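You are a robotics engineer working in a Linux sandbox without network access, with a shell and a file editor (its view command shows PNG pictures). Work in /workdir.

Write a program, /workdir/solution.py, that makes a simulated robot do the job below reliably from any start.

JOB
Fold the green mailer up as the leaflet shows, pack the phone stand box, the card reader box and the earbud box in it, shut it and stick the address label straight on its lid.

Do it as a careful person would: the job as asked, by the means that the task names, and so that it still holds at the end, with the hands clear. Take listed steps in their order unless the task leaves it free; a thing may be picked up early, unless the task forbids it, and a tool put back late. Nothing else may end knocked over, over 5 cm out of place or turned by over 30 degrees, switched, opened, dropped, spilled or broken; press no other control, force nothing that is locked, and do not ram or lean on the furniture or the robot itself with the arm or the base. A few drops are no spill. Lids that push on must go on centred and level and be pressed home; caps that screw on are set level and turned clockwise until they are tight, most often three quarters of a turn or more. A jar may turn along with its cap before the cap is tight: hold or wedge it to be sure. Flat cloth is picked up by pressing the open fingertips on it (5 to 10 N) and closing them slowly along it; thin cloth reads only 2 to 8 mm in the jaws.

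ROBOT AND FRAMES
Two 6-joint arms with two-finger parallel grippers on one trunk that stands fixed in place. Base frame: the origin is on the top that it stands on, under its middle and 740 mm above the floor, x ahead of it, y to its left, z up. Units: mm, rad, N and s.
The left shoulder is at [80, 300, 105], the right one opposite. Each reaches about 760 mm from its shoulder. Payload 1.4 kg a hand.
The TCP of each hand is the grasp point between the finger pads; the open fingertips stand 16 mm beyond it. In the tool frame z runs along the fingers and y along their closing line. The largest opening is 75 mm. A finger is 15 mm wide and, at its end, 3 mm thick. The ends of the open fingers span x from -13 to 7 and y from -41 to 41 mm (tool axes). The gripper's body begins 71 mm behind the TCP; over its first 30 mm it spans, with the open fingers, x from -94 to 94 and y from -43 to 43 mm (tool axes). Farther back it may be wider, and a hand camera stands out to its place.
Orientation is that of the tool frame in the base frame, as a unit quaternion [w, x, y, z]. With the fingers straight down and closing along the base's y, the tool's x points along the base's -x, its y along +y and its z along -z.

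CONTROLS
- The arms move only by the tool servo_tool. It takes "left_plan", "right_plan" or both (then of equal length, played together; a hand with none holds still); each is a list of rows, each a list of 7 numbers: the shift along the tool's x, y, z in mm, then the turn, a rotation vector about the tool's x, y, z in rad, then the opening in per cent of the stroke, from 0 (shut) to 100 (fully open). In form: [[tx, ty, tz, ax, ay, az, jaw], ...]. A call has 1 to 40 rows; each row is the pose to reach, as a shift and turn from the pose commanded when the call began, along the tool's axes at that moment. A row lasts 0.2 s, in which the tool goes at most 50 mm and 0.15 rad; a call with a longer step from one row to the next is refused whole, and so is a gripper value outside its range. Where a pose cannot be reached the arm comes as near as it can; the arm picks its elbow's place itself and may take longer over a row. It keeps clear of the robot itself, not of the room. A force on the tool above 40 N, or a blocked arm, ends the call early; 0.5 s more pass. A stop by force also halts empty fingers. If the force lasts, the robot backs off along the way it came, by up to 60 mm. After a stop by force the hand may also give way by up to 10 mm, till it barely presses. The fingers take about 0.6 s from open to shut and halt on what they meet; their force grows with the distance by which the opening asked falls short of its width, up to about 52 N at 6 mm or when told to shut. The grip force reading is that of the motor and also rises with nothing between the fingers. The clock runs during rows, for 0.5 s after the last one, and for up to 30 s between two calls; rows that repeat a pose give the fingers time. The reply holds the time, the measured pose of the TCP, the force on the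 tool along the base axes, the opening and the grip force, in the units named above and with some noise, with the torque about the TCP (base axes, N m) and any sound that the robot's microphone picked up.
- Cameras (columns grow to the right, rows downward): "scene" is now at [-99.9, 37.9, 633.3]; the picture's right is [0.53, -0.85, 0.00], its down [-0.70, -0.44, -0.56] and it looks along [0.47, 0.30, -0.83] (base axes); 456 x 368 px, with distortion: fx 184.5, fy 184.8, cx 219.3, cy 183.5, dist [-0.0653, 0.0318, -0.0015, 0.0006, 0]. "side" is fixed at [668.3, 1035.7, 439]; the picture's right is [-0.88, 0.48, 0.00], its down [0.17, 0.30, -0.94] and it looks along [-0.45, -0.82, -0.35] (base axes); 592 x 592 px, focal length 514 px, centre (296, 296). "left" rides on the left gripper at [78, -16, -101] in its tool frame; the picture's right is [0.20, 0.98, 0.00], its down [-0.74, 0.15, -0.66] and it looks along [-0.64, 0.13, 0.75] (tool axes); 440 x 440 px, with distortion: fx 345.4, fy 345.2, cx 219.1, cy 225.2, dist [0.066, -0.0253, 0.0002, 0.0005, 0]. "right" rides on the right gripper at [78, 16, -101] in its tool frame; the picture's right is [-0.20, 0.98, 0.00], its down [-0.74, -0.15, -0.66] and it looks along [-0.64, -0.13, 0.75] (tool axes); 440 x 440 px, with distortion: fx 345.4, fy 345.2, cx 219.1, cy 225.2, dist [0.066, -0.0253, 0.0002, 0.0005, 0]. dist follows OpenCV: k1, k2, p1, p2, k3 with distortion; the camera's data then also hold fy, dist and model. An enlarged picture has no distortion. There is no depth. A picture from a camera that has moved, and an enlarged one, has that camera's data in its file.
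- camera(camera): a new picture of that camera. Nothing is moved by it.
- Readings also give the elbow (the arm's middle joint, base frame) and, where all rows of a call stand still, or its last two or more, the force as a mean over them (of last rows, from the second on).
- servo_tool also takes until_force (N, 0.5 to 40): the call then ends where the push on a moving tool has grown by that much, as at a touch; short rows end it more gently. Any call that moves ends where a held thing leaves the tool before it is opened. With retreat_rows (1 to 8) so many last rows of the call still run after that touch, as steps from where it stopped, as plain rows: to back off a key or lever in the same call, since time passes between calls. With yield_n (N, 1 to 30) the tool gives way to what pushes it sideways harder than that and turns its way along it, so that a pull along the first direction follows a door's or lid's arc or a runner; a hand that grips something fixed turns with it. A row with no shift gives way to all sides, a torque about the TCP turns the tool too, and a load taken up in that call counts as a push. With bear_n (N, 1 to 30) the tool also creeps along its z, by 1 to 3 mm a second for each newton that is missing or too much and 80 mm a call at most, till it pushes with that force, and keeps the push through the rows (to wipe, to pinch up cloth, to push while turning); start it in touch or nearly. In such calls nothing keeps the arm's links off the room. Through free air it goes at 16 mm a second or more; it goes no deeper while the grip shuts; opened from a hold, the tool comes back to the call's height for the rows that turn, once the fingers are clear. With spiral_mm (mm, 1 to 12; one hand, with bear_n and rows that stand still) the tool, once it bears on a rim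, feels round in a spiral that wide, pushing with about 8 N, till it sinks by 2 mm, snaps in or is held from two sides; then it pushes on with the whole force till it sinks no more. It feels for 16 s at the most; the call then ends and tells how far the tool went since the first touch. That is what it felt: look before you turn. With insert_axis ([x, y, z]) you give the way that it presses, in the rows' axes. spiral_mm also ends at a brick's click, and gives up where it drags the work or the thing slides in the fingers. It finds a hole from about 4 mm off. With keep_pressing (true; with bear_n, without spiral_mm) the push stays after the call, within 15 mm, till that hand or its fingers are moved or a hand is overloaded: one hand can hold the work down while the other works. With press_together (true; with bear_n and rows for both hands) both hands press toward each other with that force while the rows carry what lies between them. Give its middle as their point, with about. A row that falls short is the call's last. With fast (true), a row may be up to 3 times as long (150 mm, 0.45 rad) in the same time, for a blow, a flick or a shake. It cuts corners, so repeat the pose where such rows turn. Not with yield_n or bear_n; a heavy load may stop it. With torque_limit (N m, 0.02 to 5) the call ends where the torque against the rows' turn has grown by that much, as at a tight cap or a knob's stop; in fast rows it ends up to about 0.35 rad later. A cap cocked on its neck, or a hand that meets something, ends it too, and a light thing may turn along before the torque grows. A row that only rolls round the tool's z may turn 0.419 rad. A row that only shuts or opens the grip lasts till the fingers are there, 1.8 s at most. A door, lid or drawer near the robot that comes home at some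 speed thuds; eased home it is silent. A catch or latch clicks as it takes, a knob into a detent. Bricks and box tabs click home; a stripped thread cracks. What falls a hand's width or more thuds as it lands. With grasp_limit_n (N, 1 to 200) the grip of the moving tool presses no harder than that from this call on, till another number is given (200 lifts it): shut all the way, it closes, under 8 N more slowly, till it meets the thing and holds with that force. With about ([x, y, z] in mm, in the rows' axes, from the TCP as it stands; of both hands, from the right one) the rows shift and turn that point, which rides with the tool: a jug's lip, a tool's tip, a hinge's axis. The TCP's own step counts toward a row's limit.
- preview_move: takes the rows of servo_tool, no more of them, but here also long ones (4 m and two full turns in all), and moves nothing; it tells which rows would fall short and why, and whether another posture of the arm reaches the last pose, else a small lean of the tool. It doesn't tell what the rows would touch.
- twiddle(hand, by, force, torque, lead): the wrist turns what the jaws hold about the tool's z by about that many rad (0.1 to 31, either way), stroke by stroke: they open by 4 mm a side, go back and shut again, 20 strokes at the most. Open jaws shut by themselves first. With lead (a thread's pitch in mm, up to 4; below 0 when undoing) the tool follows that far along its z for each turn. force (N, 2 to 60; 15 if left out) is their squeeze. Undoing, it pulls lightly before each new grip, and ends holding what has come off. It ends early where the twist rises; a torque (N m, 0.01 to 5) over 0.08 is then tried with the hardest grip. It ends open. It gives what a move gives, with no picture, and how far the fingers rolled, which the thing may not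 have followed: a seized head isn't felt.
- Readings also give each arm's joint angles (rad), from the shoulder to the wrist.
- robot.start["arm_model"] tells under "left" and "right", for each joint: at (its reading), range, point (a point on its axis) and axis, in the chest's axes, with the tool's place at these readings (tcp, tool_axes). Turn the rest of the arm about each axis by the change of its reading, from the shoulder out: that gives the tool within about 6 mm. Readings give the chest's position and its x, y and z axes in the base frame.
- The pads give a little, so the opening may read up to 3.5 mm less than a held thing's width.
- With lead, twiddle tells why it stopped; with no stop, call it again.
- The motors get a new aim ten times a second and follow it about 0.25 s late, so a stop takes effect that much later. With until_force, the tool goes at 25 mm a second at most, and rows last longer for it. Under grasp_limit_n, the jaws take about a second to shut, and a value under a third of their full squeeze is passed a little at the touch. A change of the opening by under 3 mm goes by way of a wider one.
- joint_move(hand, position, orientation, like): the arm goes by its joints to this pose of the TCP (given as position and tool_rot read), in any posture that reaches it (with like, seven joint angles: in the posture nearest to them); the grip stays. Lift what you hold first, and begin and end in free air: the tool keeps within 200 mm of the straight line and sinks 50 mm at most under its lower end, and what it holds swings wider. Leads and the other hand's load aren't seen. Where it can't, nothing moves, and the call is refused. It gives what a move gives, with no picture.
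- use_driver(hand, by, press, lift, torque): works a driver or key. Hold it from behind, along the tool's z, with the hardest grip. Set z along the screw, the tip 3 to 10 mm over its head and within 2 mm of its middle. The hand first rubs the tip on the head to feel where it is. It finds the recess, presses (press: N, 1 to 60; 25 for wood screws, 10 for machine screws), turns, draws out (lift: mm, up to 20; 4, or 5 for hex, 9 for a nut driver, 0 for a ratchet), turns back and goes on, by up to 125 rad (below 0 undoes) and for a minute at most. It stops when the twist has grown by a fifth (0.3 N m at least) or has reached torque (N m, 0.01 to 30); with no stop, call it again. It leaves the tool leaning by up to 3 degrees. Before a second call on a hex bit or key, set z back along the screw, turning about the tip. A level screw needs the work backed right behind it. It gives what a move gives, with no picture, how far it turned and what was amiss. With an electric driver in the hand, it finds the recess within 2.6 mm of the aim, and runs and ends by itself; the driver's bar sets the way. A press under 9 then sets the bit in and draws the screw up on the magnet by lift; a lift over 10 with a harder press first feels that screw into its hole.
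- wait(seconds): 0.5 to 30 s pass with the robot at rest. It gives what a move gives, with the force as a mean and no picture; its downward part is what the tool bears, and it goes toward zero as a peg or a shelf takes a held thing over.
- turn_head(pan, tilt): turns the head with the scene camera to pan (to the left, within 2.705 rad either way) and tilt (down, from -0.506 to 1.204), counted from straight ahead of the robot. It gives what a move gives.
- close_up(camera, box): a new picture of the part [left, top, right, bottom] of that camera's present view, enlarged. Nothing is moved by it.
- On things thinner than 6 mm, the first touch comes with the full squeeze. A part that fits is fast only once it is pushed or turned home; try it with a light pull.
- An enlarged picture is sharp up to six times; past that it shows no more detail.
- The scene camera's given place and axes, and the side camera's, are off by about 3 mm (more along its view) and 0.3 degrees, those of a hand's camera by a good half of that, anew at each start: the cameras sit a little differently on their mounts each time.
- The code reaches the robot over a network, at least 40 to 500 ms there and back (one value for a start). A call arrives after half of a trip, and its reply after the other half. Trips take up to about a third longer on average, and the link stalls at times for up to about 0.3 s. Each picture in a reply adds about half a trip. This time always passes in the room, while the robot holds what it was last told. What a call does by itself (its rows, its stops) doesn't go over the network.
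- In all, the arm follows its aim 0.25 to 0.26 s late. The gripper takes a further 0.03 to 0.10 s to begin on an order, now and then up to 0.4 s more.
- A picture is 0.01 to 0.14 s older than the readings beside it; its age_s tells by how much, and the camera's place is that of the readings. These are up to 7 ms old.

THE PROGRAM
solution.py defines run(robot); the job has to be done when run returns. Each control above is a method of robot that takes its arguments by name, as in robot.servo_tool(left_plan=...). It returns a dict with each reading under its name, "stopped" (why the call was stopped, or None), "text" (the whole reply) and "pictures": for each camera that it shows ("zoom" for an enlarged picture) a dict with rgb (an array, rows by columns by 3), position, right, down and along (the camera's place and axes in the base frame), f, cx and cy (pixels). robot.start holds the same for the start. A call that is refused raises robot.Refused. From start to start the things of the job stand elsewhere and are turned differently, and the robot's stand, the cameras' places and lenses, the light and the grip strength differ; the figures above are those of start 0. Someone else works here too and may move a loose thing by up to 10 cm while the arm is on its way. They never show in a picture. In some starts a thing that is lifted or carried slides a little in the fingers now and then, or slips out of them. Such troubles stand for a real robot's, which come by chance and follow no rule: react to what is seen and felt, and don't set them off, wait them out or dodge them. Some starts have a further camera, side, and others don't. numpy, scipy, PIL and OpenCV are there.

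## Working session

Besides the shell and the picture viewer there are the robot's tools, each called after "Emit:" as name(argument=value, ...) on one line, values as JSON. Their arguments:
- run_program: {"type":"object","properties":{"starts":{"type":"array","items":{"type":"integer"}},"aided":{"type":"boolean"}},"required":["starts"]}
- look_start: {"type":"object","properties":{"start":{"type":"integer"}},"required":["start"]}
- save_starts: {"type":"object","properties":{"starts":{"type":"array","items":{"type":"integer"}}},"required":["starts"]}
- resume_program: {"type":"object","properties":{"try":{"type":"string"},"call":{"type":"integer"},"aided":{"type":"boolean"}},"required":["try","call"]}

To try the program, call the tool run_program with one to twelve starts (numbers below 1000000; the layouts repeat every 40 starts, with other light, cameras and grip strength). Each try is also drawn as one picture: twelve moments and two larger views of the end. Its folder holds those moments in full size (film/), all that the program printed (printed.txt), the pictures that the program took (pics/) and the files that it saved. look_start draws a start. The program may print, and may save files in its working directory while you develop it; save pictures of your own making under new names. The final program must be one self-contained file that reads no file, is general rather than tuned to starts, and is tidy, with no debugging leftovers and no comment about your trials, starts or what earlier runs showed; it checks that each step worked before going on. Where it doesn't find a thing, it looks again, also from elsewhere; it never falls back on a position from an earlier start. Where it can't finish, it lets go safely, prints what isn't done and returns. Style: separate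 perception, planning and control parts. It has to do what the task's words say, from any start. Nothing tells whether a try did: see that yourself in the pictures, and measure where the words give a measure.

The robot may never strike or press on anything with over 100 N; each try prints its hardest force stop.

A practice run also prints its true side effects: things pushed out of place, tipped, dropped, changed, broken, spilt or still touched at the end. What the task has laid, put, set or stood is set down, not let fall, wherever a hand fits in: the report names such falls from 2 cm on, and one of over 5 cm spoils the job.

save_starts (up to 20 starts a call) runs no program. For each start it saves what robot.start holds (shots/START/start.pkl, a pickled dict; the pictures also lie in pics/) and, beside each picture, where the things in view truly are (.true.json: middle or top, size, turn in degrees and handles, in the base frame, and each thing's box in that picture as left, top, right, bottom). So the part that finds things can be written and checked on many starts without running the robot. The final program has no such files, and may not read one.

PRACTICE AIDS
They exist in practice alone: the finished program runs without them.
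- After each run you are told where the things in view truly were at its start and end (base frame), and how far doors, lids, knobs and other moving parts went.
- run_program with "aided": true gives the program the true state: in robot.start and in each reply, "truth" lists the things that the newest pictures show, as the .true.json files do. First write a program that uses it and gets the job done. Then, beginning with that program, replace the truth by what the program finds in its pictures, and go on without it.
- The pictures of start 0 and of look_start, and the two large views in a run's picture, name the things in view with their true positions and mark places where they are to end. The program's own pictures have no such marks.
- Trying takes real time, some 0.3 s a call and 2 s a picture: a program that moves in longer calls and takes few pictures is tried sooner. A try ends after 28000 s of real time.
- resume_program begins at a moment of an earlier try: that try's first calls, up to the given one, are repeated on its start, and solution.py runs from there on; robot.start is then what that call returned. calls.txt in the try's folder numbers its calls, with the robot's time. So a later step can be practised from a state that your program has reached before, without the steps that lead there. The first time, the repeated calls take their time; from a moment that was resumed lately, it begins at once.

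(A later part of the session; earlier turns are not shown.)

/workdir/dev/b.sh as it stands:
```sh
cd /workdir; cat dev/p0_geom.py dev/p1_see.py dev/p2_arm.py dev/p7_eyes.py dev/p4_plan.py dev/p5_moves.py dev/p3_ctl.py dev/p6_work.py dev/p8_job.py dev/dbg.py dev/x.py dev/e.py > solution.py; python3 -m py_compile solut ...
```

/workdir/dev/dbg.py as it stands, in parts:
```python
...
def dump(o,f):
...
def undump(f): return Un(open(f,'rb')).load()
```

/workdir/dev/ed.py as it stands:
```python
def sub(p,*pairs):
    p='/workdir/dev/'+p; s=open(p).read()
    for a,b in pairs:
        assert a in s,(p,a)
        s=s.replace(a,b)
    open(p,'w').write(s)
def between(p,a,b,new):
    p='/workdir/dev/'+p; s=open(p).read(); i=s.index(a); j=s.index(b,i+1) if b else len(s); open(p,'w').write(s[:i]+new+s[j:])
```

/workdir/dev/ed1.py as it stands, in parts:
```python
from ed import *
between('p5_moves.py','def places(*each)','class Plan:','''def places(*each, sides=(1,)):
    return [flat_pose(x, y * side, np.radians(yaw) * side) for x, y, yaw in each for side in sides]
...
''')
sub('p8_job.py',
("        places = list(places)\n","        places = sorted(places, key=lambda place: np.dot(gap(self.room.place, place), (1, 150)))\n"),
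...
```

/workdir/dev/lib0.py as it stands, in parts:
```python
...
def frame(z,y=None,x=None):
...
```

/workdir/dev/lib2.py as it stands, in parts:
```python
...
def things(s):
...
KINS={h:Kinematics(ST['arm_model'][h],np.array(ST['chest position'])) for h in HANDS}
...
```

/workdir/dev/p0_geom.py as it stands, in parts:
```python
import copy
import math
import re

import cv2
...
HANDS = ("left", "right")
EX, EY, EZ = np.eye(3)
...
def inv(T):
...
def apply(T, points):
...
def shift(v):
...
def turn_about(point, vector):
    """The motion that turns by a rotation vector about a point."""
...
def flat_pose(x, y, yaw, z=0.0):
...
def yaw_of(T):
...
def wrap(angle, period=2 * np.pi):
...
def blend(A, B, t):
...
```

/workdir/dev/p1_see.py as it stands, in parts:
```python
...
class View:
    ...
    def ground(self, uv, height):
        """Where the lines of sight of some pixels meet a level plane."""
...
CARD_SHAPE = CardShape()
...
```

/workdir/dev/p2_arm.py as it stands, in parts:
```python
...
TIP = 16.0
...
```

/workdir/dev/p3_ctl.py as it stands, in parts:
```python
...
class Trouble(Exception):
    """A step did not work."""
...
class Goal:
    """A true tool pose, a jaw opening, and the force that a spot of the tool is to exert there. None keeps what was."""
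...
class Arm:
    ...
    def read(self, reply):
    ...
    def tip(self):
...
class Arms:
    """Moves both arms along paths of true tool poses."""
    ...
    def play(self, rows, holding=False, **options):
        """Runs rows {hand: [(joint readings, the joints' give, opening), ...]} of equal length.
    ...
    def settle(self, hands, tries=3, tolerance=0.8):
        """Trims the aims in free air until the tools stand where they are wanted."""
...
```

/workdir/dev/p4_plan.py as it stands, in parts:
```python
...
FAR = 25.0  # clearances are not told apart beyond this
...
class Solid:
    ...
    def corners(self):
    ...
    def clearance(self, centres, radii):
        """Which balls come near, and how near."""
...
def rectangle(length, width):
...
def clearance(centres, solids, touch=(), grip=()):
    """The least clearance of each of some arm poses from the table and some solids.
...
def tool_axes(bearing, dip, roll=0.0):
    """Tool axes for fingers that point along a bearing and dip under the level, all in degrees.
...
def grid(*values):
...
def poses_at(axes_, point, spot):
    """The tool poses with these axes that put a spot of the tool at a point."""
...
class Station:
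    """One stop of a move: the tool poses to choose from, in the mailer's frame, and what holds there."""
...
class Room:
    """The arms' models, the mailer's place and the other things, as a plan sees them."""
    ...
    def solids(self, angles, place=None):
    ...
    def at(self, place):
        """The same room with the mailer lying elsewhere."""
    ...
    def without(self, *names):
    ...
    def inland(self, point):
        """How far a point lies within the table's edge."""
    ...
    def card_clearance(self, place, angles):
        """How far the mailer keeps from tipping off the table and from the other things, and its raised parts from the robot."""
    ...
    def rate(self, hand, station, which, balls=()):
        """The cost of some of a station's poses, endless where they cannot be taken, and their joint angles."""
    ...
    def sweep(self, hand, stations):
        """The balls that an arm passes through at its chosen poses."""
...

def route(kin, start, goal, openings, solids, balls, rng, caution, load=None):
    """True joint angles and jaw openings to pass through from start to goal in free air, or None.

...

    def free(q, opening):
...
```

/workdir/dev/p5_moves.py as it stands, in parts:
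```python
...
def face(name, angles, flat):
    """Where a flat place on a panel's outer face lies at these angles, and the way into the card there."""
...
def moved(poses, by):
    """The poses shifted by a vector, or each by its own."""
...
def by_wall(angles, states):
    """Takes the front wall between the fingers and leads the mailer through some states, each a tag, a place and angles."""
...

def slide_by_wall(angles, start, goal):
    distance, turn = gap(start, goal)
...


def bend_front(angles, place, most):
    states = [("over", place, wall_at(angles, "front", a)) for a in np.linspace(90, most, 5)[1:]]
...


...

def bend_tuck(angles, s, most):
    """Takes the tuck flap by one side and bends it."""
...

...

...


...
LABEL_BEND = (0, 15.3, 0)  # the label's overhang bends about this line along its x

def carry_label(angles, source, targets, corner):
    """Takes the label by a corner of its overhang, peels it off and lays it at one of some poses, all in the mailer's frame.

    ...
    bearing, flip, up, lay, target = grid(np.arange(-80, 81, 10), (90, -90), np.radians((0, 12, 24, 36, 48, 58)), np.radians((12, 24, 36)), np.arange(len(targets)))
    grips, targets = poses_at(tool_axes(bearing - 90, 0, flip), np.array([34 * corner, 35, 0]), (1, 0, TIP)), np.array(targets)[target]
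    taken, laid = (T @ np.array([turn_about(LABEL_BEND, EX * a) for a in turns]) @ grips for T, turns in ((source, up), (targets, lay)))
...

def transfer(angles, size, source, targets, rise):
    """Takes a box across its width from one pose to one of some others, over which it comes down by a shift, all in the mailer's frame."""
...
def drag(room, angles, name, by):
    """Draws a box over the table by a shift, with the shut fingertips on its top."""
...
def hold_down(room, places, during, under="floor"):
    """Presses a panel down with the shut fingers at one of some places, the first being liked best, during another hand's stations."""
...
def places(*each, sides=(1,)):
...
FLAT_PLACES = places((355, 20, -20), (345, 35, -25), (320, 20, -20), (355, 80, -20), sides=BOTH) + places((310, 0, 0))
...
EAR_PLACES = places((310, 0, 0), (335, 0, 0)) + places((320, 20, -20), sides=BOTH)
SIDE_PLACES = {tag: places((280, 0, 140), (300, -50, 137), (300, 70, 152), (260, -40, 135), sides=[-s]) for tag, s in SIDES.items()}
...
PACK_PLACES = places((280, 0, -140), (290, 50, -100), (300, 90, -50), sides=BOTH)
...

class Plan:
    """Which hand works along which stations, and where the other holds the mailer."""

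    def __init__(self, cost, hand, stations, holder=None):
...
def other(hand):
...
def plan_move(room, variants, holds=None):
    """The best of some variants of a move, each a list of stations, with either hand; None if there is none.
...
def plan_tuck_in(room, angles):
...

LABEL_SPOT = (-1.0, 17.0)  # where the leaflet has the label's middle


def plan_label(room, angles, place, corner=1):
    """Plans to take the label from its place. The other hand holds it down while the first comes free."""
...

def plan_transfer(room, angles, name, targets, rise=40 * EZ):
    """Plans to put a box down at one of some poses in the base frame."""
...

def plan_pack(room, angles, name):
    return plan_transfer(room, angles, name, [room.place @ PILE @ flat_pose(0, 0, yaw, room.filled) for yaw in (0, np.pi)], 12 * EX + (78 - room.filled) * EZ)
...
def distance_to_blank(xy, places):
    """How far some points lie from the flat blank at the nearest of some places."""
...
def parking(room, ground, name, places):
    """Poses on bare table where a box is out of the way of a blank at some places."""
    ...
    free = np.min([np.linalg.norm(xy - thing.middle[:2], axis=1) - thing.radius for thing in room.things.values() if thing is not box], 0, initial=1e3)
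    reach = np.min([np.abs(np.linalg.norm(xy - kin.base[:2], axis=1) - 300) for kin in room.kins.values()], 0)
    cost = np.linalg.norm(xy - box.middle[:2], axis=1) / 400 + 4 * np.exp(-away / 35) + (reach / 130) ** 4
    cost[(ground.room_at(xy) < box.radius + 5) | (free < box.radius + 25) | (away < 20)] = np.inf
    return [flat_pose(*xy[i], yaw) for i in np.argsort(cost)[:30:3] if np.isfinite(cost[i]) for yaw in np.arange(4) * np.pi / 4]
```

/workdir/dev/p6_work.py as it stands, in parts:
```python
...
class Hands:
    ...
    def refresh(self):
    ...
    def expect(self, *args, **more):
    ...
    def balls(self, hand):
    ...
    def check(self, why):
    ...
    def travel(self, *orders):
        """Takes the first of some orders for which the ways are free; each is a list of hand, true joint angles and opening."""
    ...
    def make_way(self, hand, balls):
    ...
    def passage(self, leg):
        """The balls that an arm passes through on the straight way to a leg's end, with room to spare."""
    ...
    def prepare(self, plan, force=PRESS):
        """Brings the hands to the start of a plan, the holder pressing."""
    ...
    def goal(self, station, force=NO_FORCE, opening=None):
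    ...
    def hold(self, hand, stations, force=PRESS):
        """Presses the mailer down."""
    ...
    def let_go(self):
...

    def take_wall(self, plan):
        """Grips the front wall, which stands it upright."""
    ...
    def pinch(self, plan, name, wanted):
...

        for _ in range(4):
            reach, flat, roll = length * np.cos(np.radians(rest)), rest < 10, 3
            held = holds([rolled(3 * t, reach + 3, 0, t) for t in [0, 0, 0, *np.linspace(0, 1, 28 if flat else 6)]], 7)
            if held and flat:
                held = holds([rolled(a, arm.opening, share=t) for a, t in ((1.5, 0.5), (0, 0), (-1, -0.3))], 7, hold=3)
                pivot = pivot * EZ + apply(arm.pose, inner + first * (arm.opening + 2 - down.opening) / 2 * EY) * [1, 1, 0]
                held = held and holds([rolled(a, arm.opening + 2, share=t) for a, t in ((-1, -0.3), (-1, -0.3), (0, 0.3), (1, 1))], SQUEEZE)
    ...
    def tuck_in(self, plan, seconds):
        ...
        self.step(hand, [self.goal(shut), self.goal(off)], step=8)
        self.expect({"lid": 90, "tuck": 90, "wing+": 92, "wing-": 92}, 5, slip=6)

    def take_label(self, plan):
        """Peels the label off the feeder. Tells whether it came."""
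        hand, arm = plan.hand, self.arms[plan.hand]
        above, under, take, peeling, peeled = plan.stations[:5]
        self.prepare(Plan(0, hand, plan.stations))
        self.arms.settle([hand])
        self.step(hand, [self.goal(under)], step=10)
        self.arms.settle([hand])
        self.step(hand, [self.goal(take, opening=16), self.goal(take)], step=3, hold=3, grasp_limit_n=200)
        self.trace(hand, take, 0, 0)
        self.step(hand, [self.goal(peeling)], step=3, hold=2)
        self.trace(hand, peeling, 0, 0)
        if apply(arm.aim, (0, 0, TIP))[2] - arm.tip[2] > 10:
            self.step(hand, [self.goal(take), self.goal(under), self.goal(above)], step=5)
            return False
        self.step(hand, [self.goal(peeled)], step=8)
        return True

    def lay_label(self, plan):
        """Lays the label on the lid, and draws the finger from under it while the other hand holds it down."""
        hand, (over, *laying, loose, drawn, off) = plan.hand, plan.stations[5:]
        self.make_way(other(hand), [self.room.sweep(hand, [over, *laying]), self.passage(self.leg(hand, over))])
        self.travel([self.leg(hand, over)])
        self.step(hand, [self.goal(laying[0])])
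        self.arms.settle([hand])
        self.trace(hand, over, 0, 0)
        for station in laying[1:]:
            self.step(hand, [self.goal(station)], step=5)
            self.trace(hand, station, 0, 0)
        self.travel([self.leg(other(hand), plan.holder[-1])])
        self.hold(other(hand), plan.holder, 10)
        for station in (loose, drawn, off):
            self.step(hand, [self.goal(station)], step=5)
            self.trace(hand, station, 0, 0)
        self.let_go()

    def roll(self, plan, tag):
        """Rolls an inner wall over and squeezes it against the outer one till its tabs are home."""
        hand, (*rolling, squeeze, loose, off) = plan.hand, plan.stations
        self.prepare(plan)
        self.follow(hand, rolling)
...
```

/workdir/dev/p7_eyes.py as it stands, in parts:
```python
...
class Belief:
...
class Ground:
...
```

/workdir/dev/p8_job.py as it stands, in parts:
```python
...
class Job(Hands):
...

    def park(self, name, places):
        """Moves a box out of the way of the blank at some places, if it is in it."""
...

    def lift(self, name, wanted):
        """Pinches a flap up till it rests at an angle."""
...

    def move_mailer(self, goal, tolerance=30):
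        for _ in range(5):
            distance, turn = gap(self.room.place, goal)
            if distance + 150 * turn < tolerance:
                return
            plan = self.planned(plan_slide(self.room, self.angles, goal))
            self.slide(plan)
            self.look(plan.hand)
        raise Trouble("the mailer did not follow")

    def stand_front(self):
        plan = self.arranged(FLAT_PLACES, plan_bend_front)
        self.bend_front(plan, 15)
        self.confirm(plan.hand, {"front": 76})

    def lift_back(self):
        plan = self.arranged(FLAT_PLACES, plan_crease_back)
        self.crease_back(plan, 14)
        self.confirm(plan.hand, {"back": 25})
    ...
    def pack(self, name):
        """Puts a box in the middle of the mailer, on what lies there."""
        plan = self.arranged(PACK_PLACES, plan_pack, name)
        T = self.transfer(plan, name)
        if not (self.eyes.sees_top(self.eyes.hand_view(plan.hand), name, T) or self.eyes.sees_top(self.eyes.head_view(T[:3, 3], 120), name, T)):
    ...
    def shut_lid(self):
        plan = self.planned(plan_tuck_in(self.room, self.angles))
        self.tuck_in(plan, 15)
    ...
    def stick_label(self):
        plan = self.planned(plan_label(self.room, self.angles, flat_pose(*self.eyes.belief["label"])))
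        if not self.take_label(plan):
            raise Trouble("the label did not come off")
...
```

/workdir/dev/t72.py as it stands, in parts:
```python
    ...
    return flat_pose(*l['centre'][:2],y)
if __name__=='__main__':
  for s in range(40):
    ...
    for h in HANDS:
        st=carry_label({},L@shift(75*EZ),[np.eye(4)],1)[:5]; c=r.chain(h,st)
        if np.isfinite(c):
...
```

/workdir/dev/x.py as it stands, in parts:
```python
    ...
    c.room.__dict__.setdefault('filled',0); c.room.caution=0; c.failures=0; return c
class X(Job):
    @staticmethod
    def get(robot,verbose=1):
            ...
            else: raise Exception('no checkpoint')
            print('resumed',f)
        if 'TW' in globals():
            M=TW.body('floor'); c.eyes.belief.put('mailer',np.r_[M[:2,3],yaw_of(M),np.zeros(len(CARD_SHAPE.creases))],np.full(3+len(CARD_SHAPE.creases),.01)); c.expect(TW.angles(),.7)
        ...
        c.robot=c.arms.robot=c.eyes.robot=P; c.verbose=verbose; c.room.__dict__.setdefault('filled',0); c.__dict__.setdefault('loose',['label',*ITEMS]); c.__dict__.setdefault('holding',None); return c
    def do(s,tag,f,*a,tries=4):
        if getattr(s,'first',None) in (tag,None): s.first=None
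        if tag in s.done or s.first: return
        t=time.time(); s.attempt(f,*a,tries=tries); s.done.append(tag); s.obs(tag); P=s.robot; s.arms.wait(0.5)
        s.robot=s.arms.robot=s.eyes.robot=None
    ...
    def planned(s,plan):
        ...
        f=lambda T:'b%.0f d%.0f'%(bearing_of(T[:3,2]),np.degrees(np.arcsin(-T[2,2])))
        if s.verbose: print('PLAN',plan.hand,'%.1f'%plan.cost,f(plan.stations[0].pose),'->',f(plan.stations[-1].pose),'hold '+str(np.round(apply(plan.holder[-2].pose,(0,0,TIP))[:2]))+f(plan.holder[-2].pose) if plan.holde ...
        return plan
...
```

```bash
cd /workdir/dev; head -20 p0_geom.py; grep -n "^def \|^class " p0_geom.py; cat > e1.py <<'E'
from ed import *
sub('p0_geom.py',("import copy\n","import copy\nimport heapq\nimport itertools\n"))
sub('p4_plan.py',("def route(kin,",'''def best_first(start, options, remaining, budget):
    """The steps that lead from a place on the table to one where nothing remains to be gone, or None.

    options(place) gives the cost, the end and the maker of each step; only so many makers are asked."""
    order, seen = itertools.count(), set()
    queue = [(0, next(order), 0, start, [], None)]
    while queue and budget:
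        _, _, spent, place, steps, make = heapq.heappop(queue)
        cell = (*np.round(place[:2, 3] / 20), round(yaw_of(place) / 0.12))
        if cell in seen and remaining(place) > 0:
            continue
        if make:
            steps, budget = steps + [make()], budget - 1
            if steps[-1] is None:
                continue
        if remaining(place) <= 0:
            return steps
        seen.add(cell)
        for cost, end, make in options(place):
            heapq.heappush(queue, (spent + cost + 2 * remaining(end), next(order), spent + cost, end, steps, make))
    return None


def route(kin,'''))
between('p5_moves.py','def slide_by_wall(','def bend_front(','''def slide_by_wall(angles, path):
    return by_wall(angles, [("slide", place, {**angles, "front": 90}) for place in path])


''')
between('p5_moves.py','def plan_label(','def plan_transfer(','''def label_source(room):
    """Where the label lies, in the mailer's frame."""
    return inv(room.place) @ room.things["label"].pose @ shift(2 * EZ)


def plan_label(room, angles):
    """Plans to take the label to the shut lid. The other hand holds it down while the first comes free."""
    angles = {**angles, **SHUT}
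    targets = [flat_pose(*LABEL_SPOT, yaw, face("lid", angles, (-190, 0))[0][2]) for yaw in (-np.pi / 2, np.pi / 2)]

    def holds(stations, side):
        off = np.sign(apply(stations[-4].pose, (0, 0, TIP))[:2] - LABEL_SPOT)
        return hold_down(room, [LABEL_SPOT - off * xy for xy in ((0, 0), (0, 33), (30, 0), (30, 33))], stations[-4:], "lid")
    return plan_move(room, lambda side: [carry_label(angles, label_source(room), targets)], holds)


def plan_finish(room, angles):
    """Plans to shut the lid, if it can then be labelled where it is."""
    return plan_label(room, angles) and plan_tuck_in(room, angles)


def apart(a, b):
    """How far the mailer's parts go between two places, roughly."""
    return np.hypot(*(a - b)[:2, 3]) + 150 * abs(wrap(yaw_of(a) - yaw_of(b)))


def mailer_path(room, angles, goal):
    """Places, close together, by which the mailer gets to a goal with its front wall in reach all the way; or None."""
    least, held = min(room.card_clearance(room.place, angles) - 0.5, 2), slide_by_wall(angles, [goal])[3]

    def passable(place):
        held.place = place
        return room.card_clearance(place, angles) >= least and any(np.isfinite(room.rate(hand, held, slice(None))[0]).any() for hand in HANDS)

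    def leg(a, b):
        path = [blend(a, b, t) for t in np.linspace(0, 1, 2 + int(apart(a, b) / 35))[1:]]
        return path if all(map(passable, path)) else None

    def options(a):
        ends = [goal] + [shift((x, y, 0)) @ a @ flat_pose(0, 0, yaw) for x, y, yaw in itertools.product((-45, 0, 45), (-45, 0, 45), (-0.35, 0, 0.35))]
        return [(10 + apart(a, b), b, lambda b=b: leg(a, b)) for b in ends]

    legs = best_first(room.place, options, lambda place: apart(place, goal) - 0.01, 500) if passable(goal) else None
    return legs and [place for each in legs for place in each]


def plan_slide(room, angles, path):
    """Plans to move the mailer as far along a path as one grip allows."""
    for count in sorted({int(np.ceil(share * len(path))) for share in (1, 0.8, 0.62, 0.45, 0.3, 0.15)}, reverse=True):
        plan = plan_move(room, lambda side: [slide_by_wall(angles, path[:count])])
        if plan:
            return plan
    return None


''')
sub('p5_moves.py',("def carry_label(angles, source, targets, corner):","def carry_label(angles, source, targets):"),("np.array([34 * corner, 35, 0])","np.array([34, 35, 0])"),
("LABEL_SPOT = (",'SHUT = {"back": 90, "lid": 90, "tuck": 90, "wing+": 92, "wing-": 92}\nLABEL_SPOT = ('),
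("""

class Plan:""","""ANY_PLACES = places(*itertools.product((250, 300, 350), (-100, -35, 35, 100), range(0, 360, 30)))


class Plan:"""))
open('p5_moves.py','a').write('''

def unhandiness(room, xy):
    """How badly some points lie for the hands."""
    reach = np.min([np.abs(np.linalg.norm(xy - kin.base[:2], axis=1) - 300) for kin in room.kins.values()], 0)
    return (reach / 130) ** 4 + 4 * np.exp((100 - np.linalg.norm(xy, axis=1)) / 40)


def plan_drag(room, angles, ground, name):
    """Plans to draw a box that cannot be gripped towards a handier place."""
    box, (length, bearing) = room.things[name], grid((50, 90, 130), np.radians(np.arange(0, 360, 20)))
    ways = length[:, None] * np.c_[np.cos(bearing), np.sin(bearing), 0 * bearing]
    others, rim = room.without(name).solids(angles), np.linspace(box.corners[1::2], np.roll(box.corners[1::2], 1, 0), 5).reshape(-1, 3)
    cost = np.log(0.3 + unhandiness(room, (box.middle + ways)[:, :2])) + length / 400

    def clear(way):
        return min(solid.clearance(rim * [1, 1, 0] + way + EZ, np.zeros(len(rim)))[1].min(initial=FAR) for solid in others.values())

    for way in ways[np.argsort(cost)[:25]]:
        if ground.room_at(box.middle + way) > 15 and room.inland(box.middle + way) > 40 and all(clear(way * t) > min(clear(0 * way), 8) - 1 for t in (0.2, 0.4, 0.6, 0.8, 1)):
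            plan = plan_move(room, lambda side: [drag(room, angles, name, way)])
            if plan:
                return plan
    return None
''')
sub('p5_moves.py',("""    reach = np.min([np.abs(np.linalg.norm(xy - kin.base[:2], axis=1) - 300) for kin in room.kins.values()], 0)
    cost = np.linalg.norm(xy - box.middle[:2], axis=1) / 400 + 4 * np.exp(-away / 35) + (reach / 130) ** 4
""","""    cost = np.linalg.norm(xy - box.middle[:2], axis=1) / 400 + 4 * np.exp(-away / 35) + unhandiness(room, xy)
"""))
between('p8_job.py','    def park(self','    def lift(self','''    def fetch(self, name, places):
        """Takes a box to a handy spot clear of the blank at some places; where it cannot be gripped, draws it along a little."""
        plan = plan_transfer(self.room, self.angles, name, parking(self.room, self.eyes.ground, name, places))
        if plan:
            T = self.transfer(plan, name)
            self.eyes.belief.put(name, [*T[:2, 3], yaw_of(T)], [4, 4, 0.08])
        else:
            plan = plan_drag(self.room, self.angles, self.eyes.ground, name)
            if plan:
                self.drag(plan, name)
        if plan:
            self.locate(name, plan.hand)
        return bool(plan)

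    def clear(self, places):
        """Moves the boxes that lie in the way of the blank at some places."""
        for _ in range(3 * len(ITEMS)):
            near = [name for name in ITEMS if name in self.room.things and distance_to_blank(self.room.things[name].corners[:, :2], places).min() < 45]
            near.sort(key=lambda name: not can_grip(self.room, self.angles, name))
            if not any(self.fetch(name, places + WORK_PLACES) for name in near):
                break

    def planned(self, plan):
        if plan is None:
            raise Trouble("no way to do it was found")
        return plan

    def arrange(self, places, planner, *args):
        """A plan for a move, or None. Where it cannot be done as the mailer lies, that is first moved, to one of some places if possible."""
        plan, here = planner(self.room, self.angles, *args), self.room.place
        for place in [place for each in (places, ANY_PLACES) for place in sorted(each, key=lambda place: apart(here, place))] * bool(places):
            if plan:
                break
            room = self.room
            if room.card_clearance(place, self.angles) > 5 and planner(room.at(place), self.angles, *args) and mailer_path(room, self.angles, place):
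                self.move_mailer(place, 10)
                plan = planner(self.room, self.angles, *args)
        return plan

    def arranged(self, places, planner, *args):
        return self.planned(self.arrange(places, planner, *args))

''')
between('p8_job.py','    def move_mailer(self','    def stand_front','''    def move_mailer(self, goal, tolerance=30):
        for _ in range(8):
            if apart(self.room.place, goal) < tolerance:
                return
            plan = self.planned(plan_slide(self.room, self.angles, self.planned(mailer_path(self.room, self.angles, goal))))
            self.slide(plan)
            self.look(plan.hand)
        raise Trouble("the mailer did not follow")

    def settle_in(self):
        """Clears the way to where the work is done, and takes the blank there."""
        bare = self.room.without(*ITEMS)
        goals = (place for place in FLAT_PLACES if bare.card_clearance(place, self.angles) > 5)
        path = self.planned(next(filter(None, (mailer_path(bare, self.angles, goal) for goal in goals)), None))
        self.clear(path[::2] + path[-1:] + WORK_PLACES)
        self.move_mailer(path[-1], 15)

''')
sub('p8_job.py',("""        plan = self.arranged(PACK_PLACES, plan_pack, name)
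""","""        for _ in range(4):
            plan = can_grip(self.room, self.angles, name) and self.arrange(PACK_PLACES, plan_pack, name)
            if plan or not self.fetch(name, WORK_PLACES):
                break
        plan = self.planned(plan or None)
"""),
("self.planned(plan_tuck_in(self.room, self.angles))","self.arranged(EAR_PLACES, plan_finish)"),
("""        plan = self.planned(plan_label(self.room, self.angles, flat_pose(*self.eyes.belief["label"])))
""","""        self.locate("label")
        plan = self.planned(plan_label(self.room, self.angles))
"""))
sub('p5_moves.py',("ANY_PLACES = ","WORK_PLACES = [FLAT_PLACES[0], EAR_PLACES[0], SIDE_PLACES[\"+\"][0], SIDE_PLACES[\"-\"][0]]\nANY_PLACES = "),
("def plan_pack(",'''def can_grip(room, angles, name):
    box = room.things[name]
    return bool(plan_move(room.without(name), lambda side: [transfer(angles, box.size, inv(room.place) @ box.pose, [np.eye(4)], EZ)[:3]]))


def plan_pack('''))
sub('p6_work.py',("""self.expect({"lid": 90, "tuck": 90, "wing+": 92, "wing-": 92}, 5, slip=6)""","self.expect(SHUT, 5, slip=6)"))
between('p6_work.py','    def take_label(','    def roll(','''    def take_label(self, plan):
        """Peels the label off the feeder. Tells whether it came."""
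        hand, arm, source = plan.hand, self.arms[plan.hand], self.room.place @ label_source(self.room)
        self.prepare(Plan(0, hand, plan.stations))
        self.eyes.fit(self.eyes.hand_view(hand), "label")
        self.refresh()
        for station in plan.stations[:5]:
            station.pose = label_source(self.room) @ inv(source) @ self.room.place @ station.pose
        above, under, take, peeling, peeled = plan.stations[:5]
        self.step(hand, [self.goal(above)])
        self.arms.settle([hand])
        self.step(hand, [self.goal(under)], step=10)
        self.arms.settle([hand])
        self.step(hand, [self.goal(take, opening=16), self.goal(take)], step=3, hold=3, grasp_limit_n=200)
        self.trace(hand, take, 0, 0)
        self.step(hand, [self.goal(peeling)], step=3, hold=2)
        self.trace(hand, peeling, 0, 0)
        if apply(arm.aim, (0, 0, TIP))[2] - arm.tip[2] > 10:
            self.step(hand, [self.goal(take), self.goal(under), self.goal(above)], step=5)
            return False
        self.step(hand, [self.goal(peeled)], step=8)
        self.trace(hand, peeled, 0, 0)
        return True

    def lay_label(self, plan):
        """Lays the label on the lid, and draws the finger from under it while the other hand holds it down."""
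        hand, arm, (over, *laying, loose, drawn, off) = plan.hand, self.arms[plan.hand], plan.stations[5:]
        leg = self.leg(hand, over)
        load = apply(inv(plan.stations[2].pose) @ label_source(self.room), [(x, y, z) for x, y in rectangle(110, 102) for z in (0, -50)])
        self.make_way(other(hand), [self.room.sweep(hand, [over, *laying]), self.passage(leg) + [0, 0, 0, 50]])
        way = self.way(hand, arm.true_q, leg[1], (0, 0), self.room.solids(self.angles), [self.balls(other(hand))], load)
        if not way:
            raise Trouble("there is no free way for the label")
        self.check(self.arms.play({hand: way}))
        self.step(hand, [self.goal(laying[0])])
        self.arms.settle([hand])
        self.trace(hand, over, 0, 0)
        for station in laying[1:]:
            self.step(hand, [self.goal(station)], step=5)
            self.trace(hand, station, 0, 0)
        self.travel([self.leg(other(hand), plan.holder[-1])])
        self.hold(other(hand), plan.holder, 10)
        for station in (loose, drawn, off):
            self.step(hand, [self.goal(station)], step=5)
            self.trace(hand, station, 0, 0)
        self.let_go()

''')
E
python3 e1.py
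cat > paper.py <<'E'
"""paper run: planning only. usage: paper.py start|ckfile [firsttag]"""
from lib2 import *
from t72 import label_of
exec(open('/workdir/dev/e.py').read())
W={'w':2.0}
def send(s,rows,**o):
    for h,e in rows.items():
        a=s.arm[h]; a.q_aim,a.give,a.jaw=e[-1]; a.q=a.q_aim.copy(); a.opening=a.jaw if a.jaw>0.5 else W['w']*W.get(h,0)
    W['t']=W.get('t',0)+0.2*len(e)+1
Arms.send=send; Arms.wait=lambda s,t:W.__setitem__('t',W.get('t',0)+t); Arms.settle=lambda *a,**k:None
class PE(Eyes):
    def track(s,*a,**k): return True
    fit=find_box=sees_top=track
    hand_view=head_view=whole_view=turn_head=lambda s,*a:None
    doubt=lambda s,n:0
def wrapw(name,w):
    f=getattr(Hands,name)
    def g(s,plan,*a):
        W['w']=w(s,*a); W[plan.hand]=1; W[other(plan.hand)]=0
        return f(s,plan,*a)
    setattr(Hands,name,g)
for n in ('take_wall','bend_tuck'): wrapw(n,lambda s,*a:2.0)
wrapw('transfer',lambda s,n:ITEMS[n].size[1]); wrapw('pinch',lambda s,*a:50); wrapw('take_label',lambda s:0); wrapw('roll',lambda s,t:9); wrapw('fold',lambda s,*a:0); wrapw('drag',lambda s,*a:0)
class PX(X):
    def press(s,h,T,f,spot=None): s.step(h,[Goal(T)]); return T
    def trace(s,*a): pass
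    def look(s,*a,**k): s.refresh()
    def look_round(s): s.refresh()
    def locate(s,*a): s.refresh()
    def confirm(s,h,least): s.expect({n:max(a+6,s.angles[n]) for n,a in least.items() if 'inner' not in n or a<100})
    def snap(s,*a,**k): pass
    def slide(s,plan): X.slide(s,plan); P=s.room.place; print('    slid',plan.hand,np.round(P[:2,3]),'%.0f'%np.degrees(yaw_of(P)))
    def fetch(s,n,p):
        a=s.eyes.belief[n]; r=X.fetch(s,n,p); print('    fetch',n[:5],np.round(a[:2]),r,np.round(s.eyes.belief[n][:2])); return r
    def do(s,tag,f,*a,tries=4,go_on=False):
        if tag in s.done or tag=='survey': return
        t=time.time(); s.attempt(f,*a,tries=min(tries,2)); s.done.append(tag); P=s.room.place
        print('DONE',tag,np.round(P[:2,3]),'%.0f'%np.degrees(yaw_of(P)),'cpu %.0f sim %.0f'%(time.time()-t,W.get('t',0)),flush=True)
        s.robot=s.arms.robot=s.eyes.robot=None; dump((s,0,{}),'/tmp/pp/%s_%s.pkl'%(NAME,tag.replace(' ','_')))
        if tag==os.environ.get('LAST'): sys.exit()
    @staticmethod
    def get(robot,v=0): return robot
def from_ck(f):
    c=undump(f)[0]; adapt(c); fix(c); c.__class__=PX; c.eyes.__class__=PE; c.verbose=int(os.environ.get('V',0)); c.refresh(); return c
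if __name__=='__main__':
    os.makedirs('/tmp/pp',exist_ok=True); os.chdir('/tmp/pp'); f=sys.argv[1]; NAME=f.split('/')[-2][-7:] if 'runs' in f else f.split('/')[-1].split('_')[0]
    main(from_ck(f))
E
cat > e1.py <<'E'
from ed import *
sub('x.py',("class X(Job):",'''def adapt(c):
    c.__dict__.setdefault('loose',['label',*ITEMS]); c.__dict__.setdefault('holding',None); c.__dict__.setdefault('done',[]); B=c.eyes.belief
    if len(B['mailer'])==3:
        v,sp=B['mailer'],B.spread('mailer'); B.forget('mailer'); B.put('mailer',np.r_[v,[c.angles.get(n,0) for n in CARD_SHAPE.creases]],np.r_[sp+[1,1,.005],np.full(len(CARD_SHAPE.creases),3.)])
        c.done+=['settle']
class X(Job):'''),
("            print('resumed',f)\n","            print('resumed',f); adapt(c)\n"),
("""    def do(s,tag,f,*a,tries=4):""","""    def do(s,tag,f,*a,tries=4,go_on=False):"""),
("""        t=time.time(); s.attempt(f,*a,tries=tries); s.done""","""        try: s.attempt(f,*a,tries=tries)
        except Trouble:
            if not go_on: raise
            print('FAILED',tag)
        s.done"""))
E
python3 e1.py; cat > e.py <<'E'
def main(robot):
    c=(PX if 'PX' in globals() else X).get(robot,1)
    c.do('survey',c.survey)
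    c.do('pf',c.lift,'front',45,tries=4)
    c.do('settle',c.settle_in)
    for t in '-+': c.do('pi'+t,c.lift,'inner'+t,20,tries=3)
    c.do('bend',c.stand_front)
    c.do('crease',c.lift_back)
    c.do('back',c.stand_back)
    for n in ('front ear-','back ear-','front ear+','back ear+'): c.do(n,c.turn_ear,n)
    for t in '-+': c.do('curl'+t,c.curl,t)
    for t in '-+': c.do('roll'+t,c.lock_side,t,tries=2)
    for t in '+-': c.do('wing'+t,c.turn_wing,'wing'+t)
    for n in ITEMS: c.do(n,c.pack,n)
    c.do('tb',c.crease_lid,tries=1)
    c.do('ti',c.shut_lid,tries=1)
    c.do('label',c.stick_label,tries=1)
E
sed -i 's/carry_label({},L@shift(75\*EZ),\[np.eye(4)\],1)/carry_label({},L@shift(75*EZ),[np.eye(4)])/' t72.py
export MALLOC_TRIM_THRESHOLD_=1000000000 MALLOC_MMAP_THRESHOLD_=1000000000; V=1 timeout 550 python3 paper.py /workdir/runs/058_start25/ck_turn-_990.1.pkl 2>&1 | tail -50 | cut -c1-200
```

```text
import copy
import math
import re

import cv2
import numpy as np
from scipy.spatial.transform import Rotation

HANDS = ("left", "right")
EX, EY, EZ = np.eye(3)
IDENTITY = np.eye(4)


# ----------------------------------------------------------------------------
# Geometry
# ----------------------------------------------------------------------------

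def unit(v):
    v = np.asarray(v, float)
    return v / np.linalg.norm(v, axis=-1, keepdims=True)
18:def unit(v):
23:def dot(a, b):
27:def rot(vector):
34:def rotvec(R):
38:def pose(R=np.eye(3), p=(0, 0, 0)):
44:def inv(T):
48:def apply(T, points):
52:def shift(v):
56:def turn_about(point, vector):
62:def flat_pose(x, y, yaw, z=0.0):
66:def yaw_of(T):
70:def wrap(angle, period=2 * np.pi):
74:def blend(A, B, t):
78:def gap(A, B):
83:def axes(z, x=None, y=None):
92:def inside(polygon, xy):
110:class Panel:
122:def die_cut():
162:def panel_poses(place, angles):
Traceback (most recent call last):
  File "/workdir/dev/paper.py", line 47, in <module>
    main(from_ck(f))
    ~~~~^^^^^^^^^^^^
  File "<string>", line 5, in main
  File "/workdir/dev/paper.py", line 37, in do
    t=time.time(); s.attempt(f,*a,tries=min(tries,2)); s.done.append(tag); P=s.room.place
                   ~~~~~~~~~^^^^^^^^^^^^^^^^^^^^^^^^^
  File "p8_job", line 22, in attempt
    def room_of(s):
    
  File "p8_job", line 191, in settle_in
  File "x", line 108, in planned
AttributeError: 'list' object has no attribute 'hand'
```

```bash
cd /workdir/dev; sed -i "s/        if s.verbose: print('PLAN',plan.hand/        if s.verbose and isinstance(plan,Plan): print('PLAN',plan.hand/" x.py; python3 - <<'E'
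from lib2 import *
c=undump('/workdir/runs/058_start25/ck_turn-_990.1.pkl')[0]
print(c.done, c.eyes.belief['mailer'], c.__dict__.keys(), c.eyes.__dict__.keys(), {n:c.eyes.belief[n] for n in ('label',*ITEMS) if n in c.eyes.belief}, c.angles)
E
```

```text
['survey', 'park phon', 'park card', 'park earb', 'pf', 'slide', 'pi-', 'pi+', 'bend', 'crease', 'back', 'front ear-', 'back ear-', 'front ear+', 'back ear+', 'curl-', 'curl+', 'turn-'] [290.89  69.84  -0.53  89.9   69.1    0.     0.17  87.4   87.1   57.2    0.9   25.2    0.6   86.9   89.1   51.3    4.    23.3    0.96] dict_keys(['arms', 'eyes', 'room', 'angles', 'rng', 'holder', 'carrier', 'holding', 'loose', 'done', 'n', 'side', 'robot', 'verbose', 'first']) dict_keys(['arms', 'robot', 'belief', 'posture', 'head', 'ground', 'k']) {'label': array([116.23, 622.19,  -1.06]), 'phone stand box': array([270.78, 645.19,   0.78]), 'card reader box': array([ 277.45, -323.01,   -0.01]), 'earbud box': array([370.9 , 719.75,   0.81])} {'front': np.float64(89.9), 'back': np.float64(69.1), 'lid': np.float64(0.0), 'tuck': np.float64(0.1748122515254755), 'front ear+': np.float64(87.4), 'back ear+': np.float64(87.1), 'outer+': np.float64(57.2), 'top+': np.float64(0.9), 'inner+': np.float64(25.2), 'wing+': np.float64(0.6), 'front ear-': np.float64(86.9), 'back ear-': np.float64(89.10397153749129), 'outer-': np.float64(51.3), 'top-': np.float64(4.0), 'inner-': np.float64(23.3), 'wing-': np.float64(0.9644382530776544)}
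```

```bash
cd /workdir/dev; cat > e1.py <<'E'
from ed import *
between('x.py',"    if len(B['mailer'])==3:","class X(Job):","    if 'slide' in c.done: c.done+=['settle']\n")
E
python3 e1.py; export MALLOC_TRIM_THRESHOLD_=1000000000 MALLOC_MMAP_THRESHOLD_=1000000000; V=1 timeout 550 python3 paper.py /workdir/runs/058_start25/ck_turn-_990.1.pkl 2>&1 | tail -50 | cut -c1-200
```

```text
PLAN left 0.1 b0 d90 -> b0 d90 
    slid left [300.  70.] 152
PLAN left 1.4 b136 d46 -> b180 d60 hold [24. 20.]b-131 d64
DONE roll- [300.  70.] 152 cpu 4 sim 69
PLAN left 0.2 b0 d90 -> b0 d90 
    slid left [300.  50.] -137
PLAN right 0.8 b-139 d49 -> b180 d60 hold [ -0. -19.]b90 d51
DONE roll+ [300.  50.] -137 cpu 4 sim 131
PLAN left 0.1 b90 d78 -> b90 d78 
    slid left [280.  95.] -150
PLAN right 1.5 b-94 d25 -> b-94 d25 hold [ 20. -49.]b72 d77
DONE wing+ [280.  95.] -150 cpu 2 sim 197
PLAN left 0.1 b90 d78 -> b90 d78 
    slid left [290.  90.] -180
PLAN left 1.8 b94 d25 -> b94 d25 hold [ 0. 19.]b-98 d64
DONE wing- [290.  90.] -180 cpu 4 sim 275
PLAN left 0.1 b90 d78 -> b90 d78 
    slid left [280.   0.] -140
PLAN left 0.4 b-175 d72 -> b90 d72 
DONE phone stand box [280.   0.] -140 cpu 2 sim 348
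    fetch card  [ 277. -323.] True [ 300. -325.]
PLAN right 0.3 b-90 d78 -> b-90 d78 
    slid right [280.   0.] 140
PLAN right 0.6 b-140 d72 -> b-90 d72 
DONE card reader box [280.   0.] 140 cpu 9 sim 435
PLAN right 0.4 b-90 d78 -> b-90 d78 
    slid right [280.   0.] -140
PLAN left 0.4 b-174 d63 -> b90 d63 
DONE earbud box [280.   0.] -140 cpu 1 sim 495
PLAN left 0.5 b90 d66 -> b90 d66 
    slid left [290. -90.] -150
PLAN left 0.7 b90 d20 -> b106 d11 hold [ 7. -1.]b-133 d40
DONE tb [290. -90.] -150 cpu 1 sim 547
PLAN left 0.3 b74 d57 -> b96 d58 
DONE ti [290. -90.] -150 cpu 2 sim 600
PLAN left 0.7 b-74 d25 -> b115 d17 hold [-2. 50.]b-131 d64
DONE label [290. -90.] -150 cpu 1 sim 658
```

```bash
cd /workdir/dev; cat > t73.py <<'E'
from lib2 import *
from t72 import label_of
def take(source,B,U):
    bearing, flip, up = grid(B, (90, -90), np.radians(U))
    grips = poses_at(tool_axes(bearing - 90, 0, flip), np.array([34, 35, 0]), (1, 0, TIP))
    taken = source @ np.array([turn_about(LABEL_BEND, EX * a) for a in up]) @ grips
    under = moved(taken, np.outer(np.sin(up), 4 * source[:3, 1] - 19.7 * EZ) + EZ)
    st=[Station(moved(under, 28 * source[:3, 1] + 5 * EZ), 32.0, {}, tag="above")]
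    st+=[Station(p,o,{},grip=("label","lid"),keep=True) for p,o in ((under,32.),(taken,0.),(moved(taken,40*EZ),0.),(moved(taken,90*EZ),0.))]
    return st,bearing,up,flip
for s in (13,23,27,29,31,1,9,10,30,22,24,3):
    L=label_of(s); r=Room(KINS,np.eye(4),feeder_solids(L@shift(-LABEL_AHEAD*EY))); r.solids=lambda a,p=None,r=r:r.things
    for h in HANDS:
        st,b,u,f=take(L@shift(75*EZ),np.arange(-120,121,5),np.arange(-12,91,6)); c=np.array([r.rate(h,x,slice(None))[0] for x in st]).mean(0)
        ok=np.argsort(c)[:np.isfinite(c).sum()]
        if len(ok): print(s,h,len(ok),['%.1f b%d u%d'%(c[i],b[i],np.degrees(u[i])) for i in ok[:6]], 'b',b[ok].min(),b[ok].max(),'u',np.degrees(u[ok].min()).round(),np.degrees(u[ok].max()).round())
E
python3 t73.py
```

```text
13 left 15 ['0.7 b-15 u72', '0.7 b-15 u78', '0.7 b-10 u78', '0.8 b-10 u72', '0.8 b-5 u78', '0.8 b-20 u78'] b -25 -5 u 66.0 84.0
13 right 27 ['0.6 b30 u66', '0.6 b30 u72', '0.6 b25 u72', '0.6 b20 u72', '0.7 b25 u66', '0.7 b35 u72'] b 15 70 u 60.0 84.0
27 left 17 ['0.8 b-35 u72', '0.9 b-40 u72', '0.9 b-25 u78', '0.9 b-30 u78', '0.9 b-45 u66', '1.0 b-35 u78'] b -60 -20 u 66.0 84.0
27 right 5 ['1.6 b-110 u24', '1.7 b-105 u12', '1.7 b-110 u18', '1.8 b-105 u6', '2.0 b-105 u0'] b -110 -105 u 0.0 24.0
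29 left 17 ['0.7 b-70 u59', '0.7 b-70 u66', '0.7 b-65 u66', '0.8 b-75 u59', '0.9 b-60 u72', '0.9 b-65 u72'] b -75 -25 u 60.0 84.0
31 left 5 ['1.1 b-20 u78', '1.2 b-15 u84', '1.3 b-25 u72', '1.5 b-20 u84', '1.7 b-30 u66'] b -30 -15 u 66.0 84.0
1 right 131 ['0.2 b-40 u6', '0.2 b-75 u18', '0.2 b-45 u6', '0.2 b-75 u24', '0.2 b-70 u18', '0.2 b-35 u6'] b -100 -25 u -12.0 54.0
9 right 87 ['0.3 b-85 u18', '0.3 b-85 u24', '0.3 b-90 u24', '0.3 b-90 u18', '0.3 b-90 u29', '0.3 b-85 u12'] b -110 -45 u -12.0 54.0
10 right 134 ['0.2 b-85 u24', '0.2 b-80 u24', '0.2 b-80 u18', '0.2 b-85 u18', '0.2 b-75 u18', '0.2 b-75 u24'] b -110 -30 u -12.0 66.0
30 right 43 ['0.5 b-95 u24', '0.5 b-95 u29', '0.5 b-95 u36', '0.5 b-100 u29', '0.5 b-95 u18', '0.6 b-100 u24'] b -110 -60 u -6.0 48.0
22 left 18 ['0.6 b-10 u66', '0.6 b-15 u59', '0.6 b-10 u72', '0.6 b-15 u54', '0.6 b-15 u66', '0.7 b-15 u72'] b -20 -10 u 42.0 84.0
24 left 47 ['0.5 b-65 u54', '0.5 b-70 u54', '0.5 b-70 u48', '0.5 b-60 u59', '0.5 b-65 u59', '0.5 b-60 u54'] b -75 -20 u 48.0 84.0
3 left 55 ['0.4 b-65 u54', '0.4 b-65 u48', '0.4 b-60 u54', '0.4 b-70 u48', '0.5 b-70 u54', '0.5 b-70 u42'] b -75 -15 u 42.0 84.0
```

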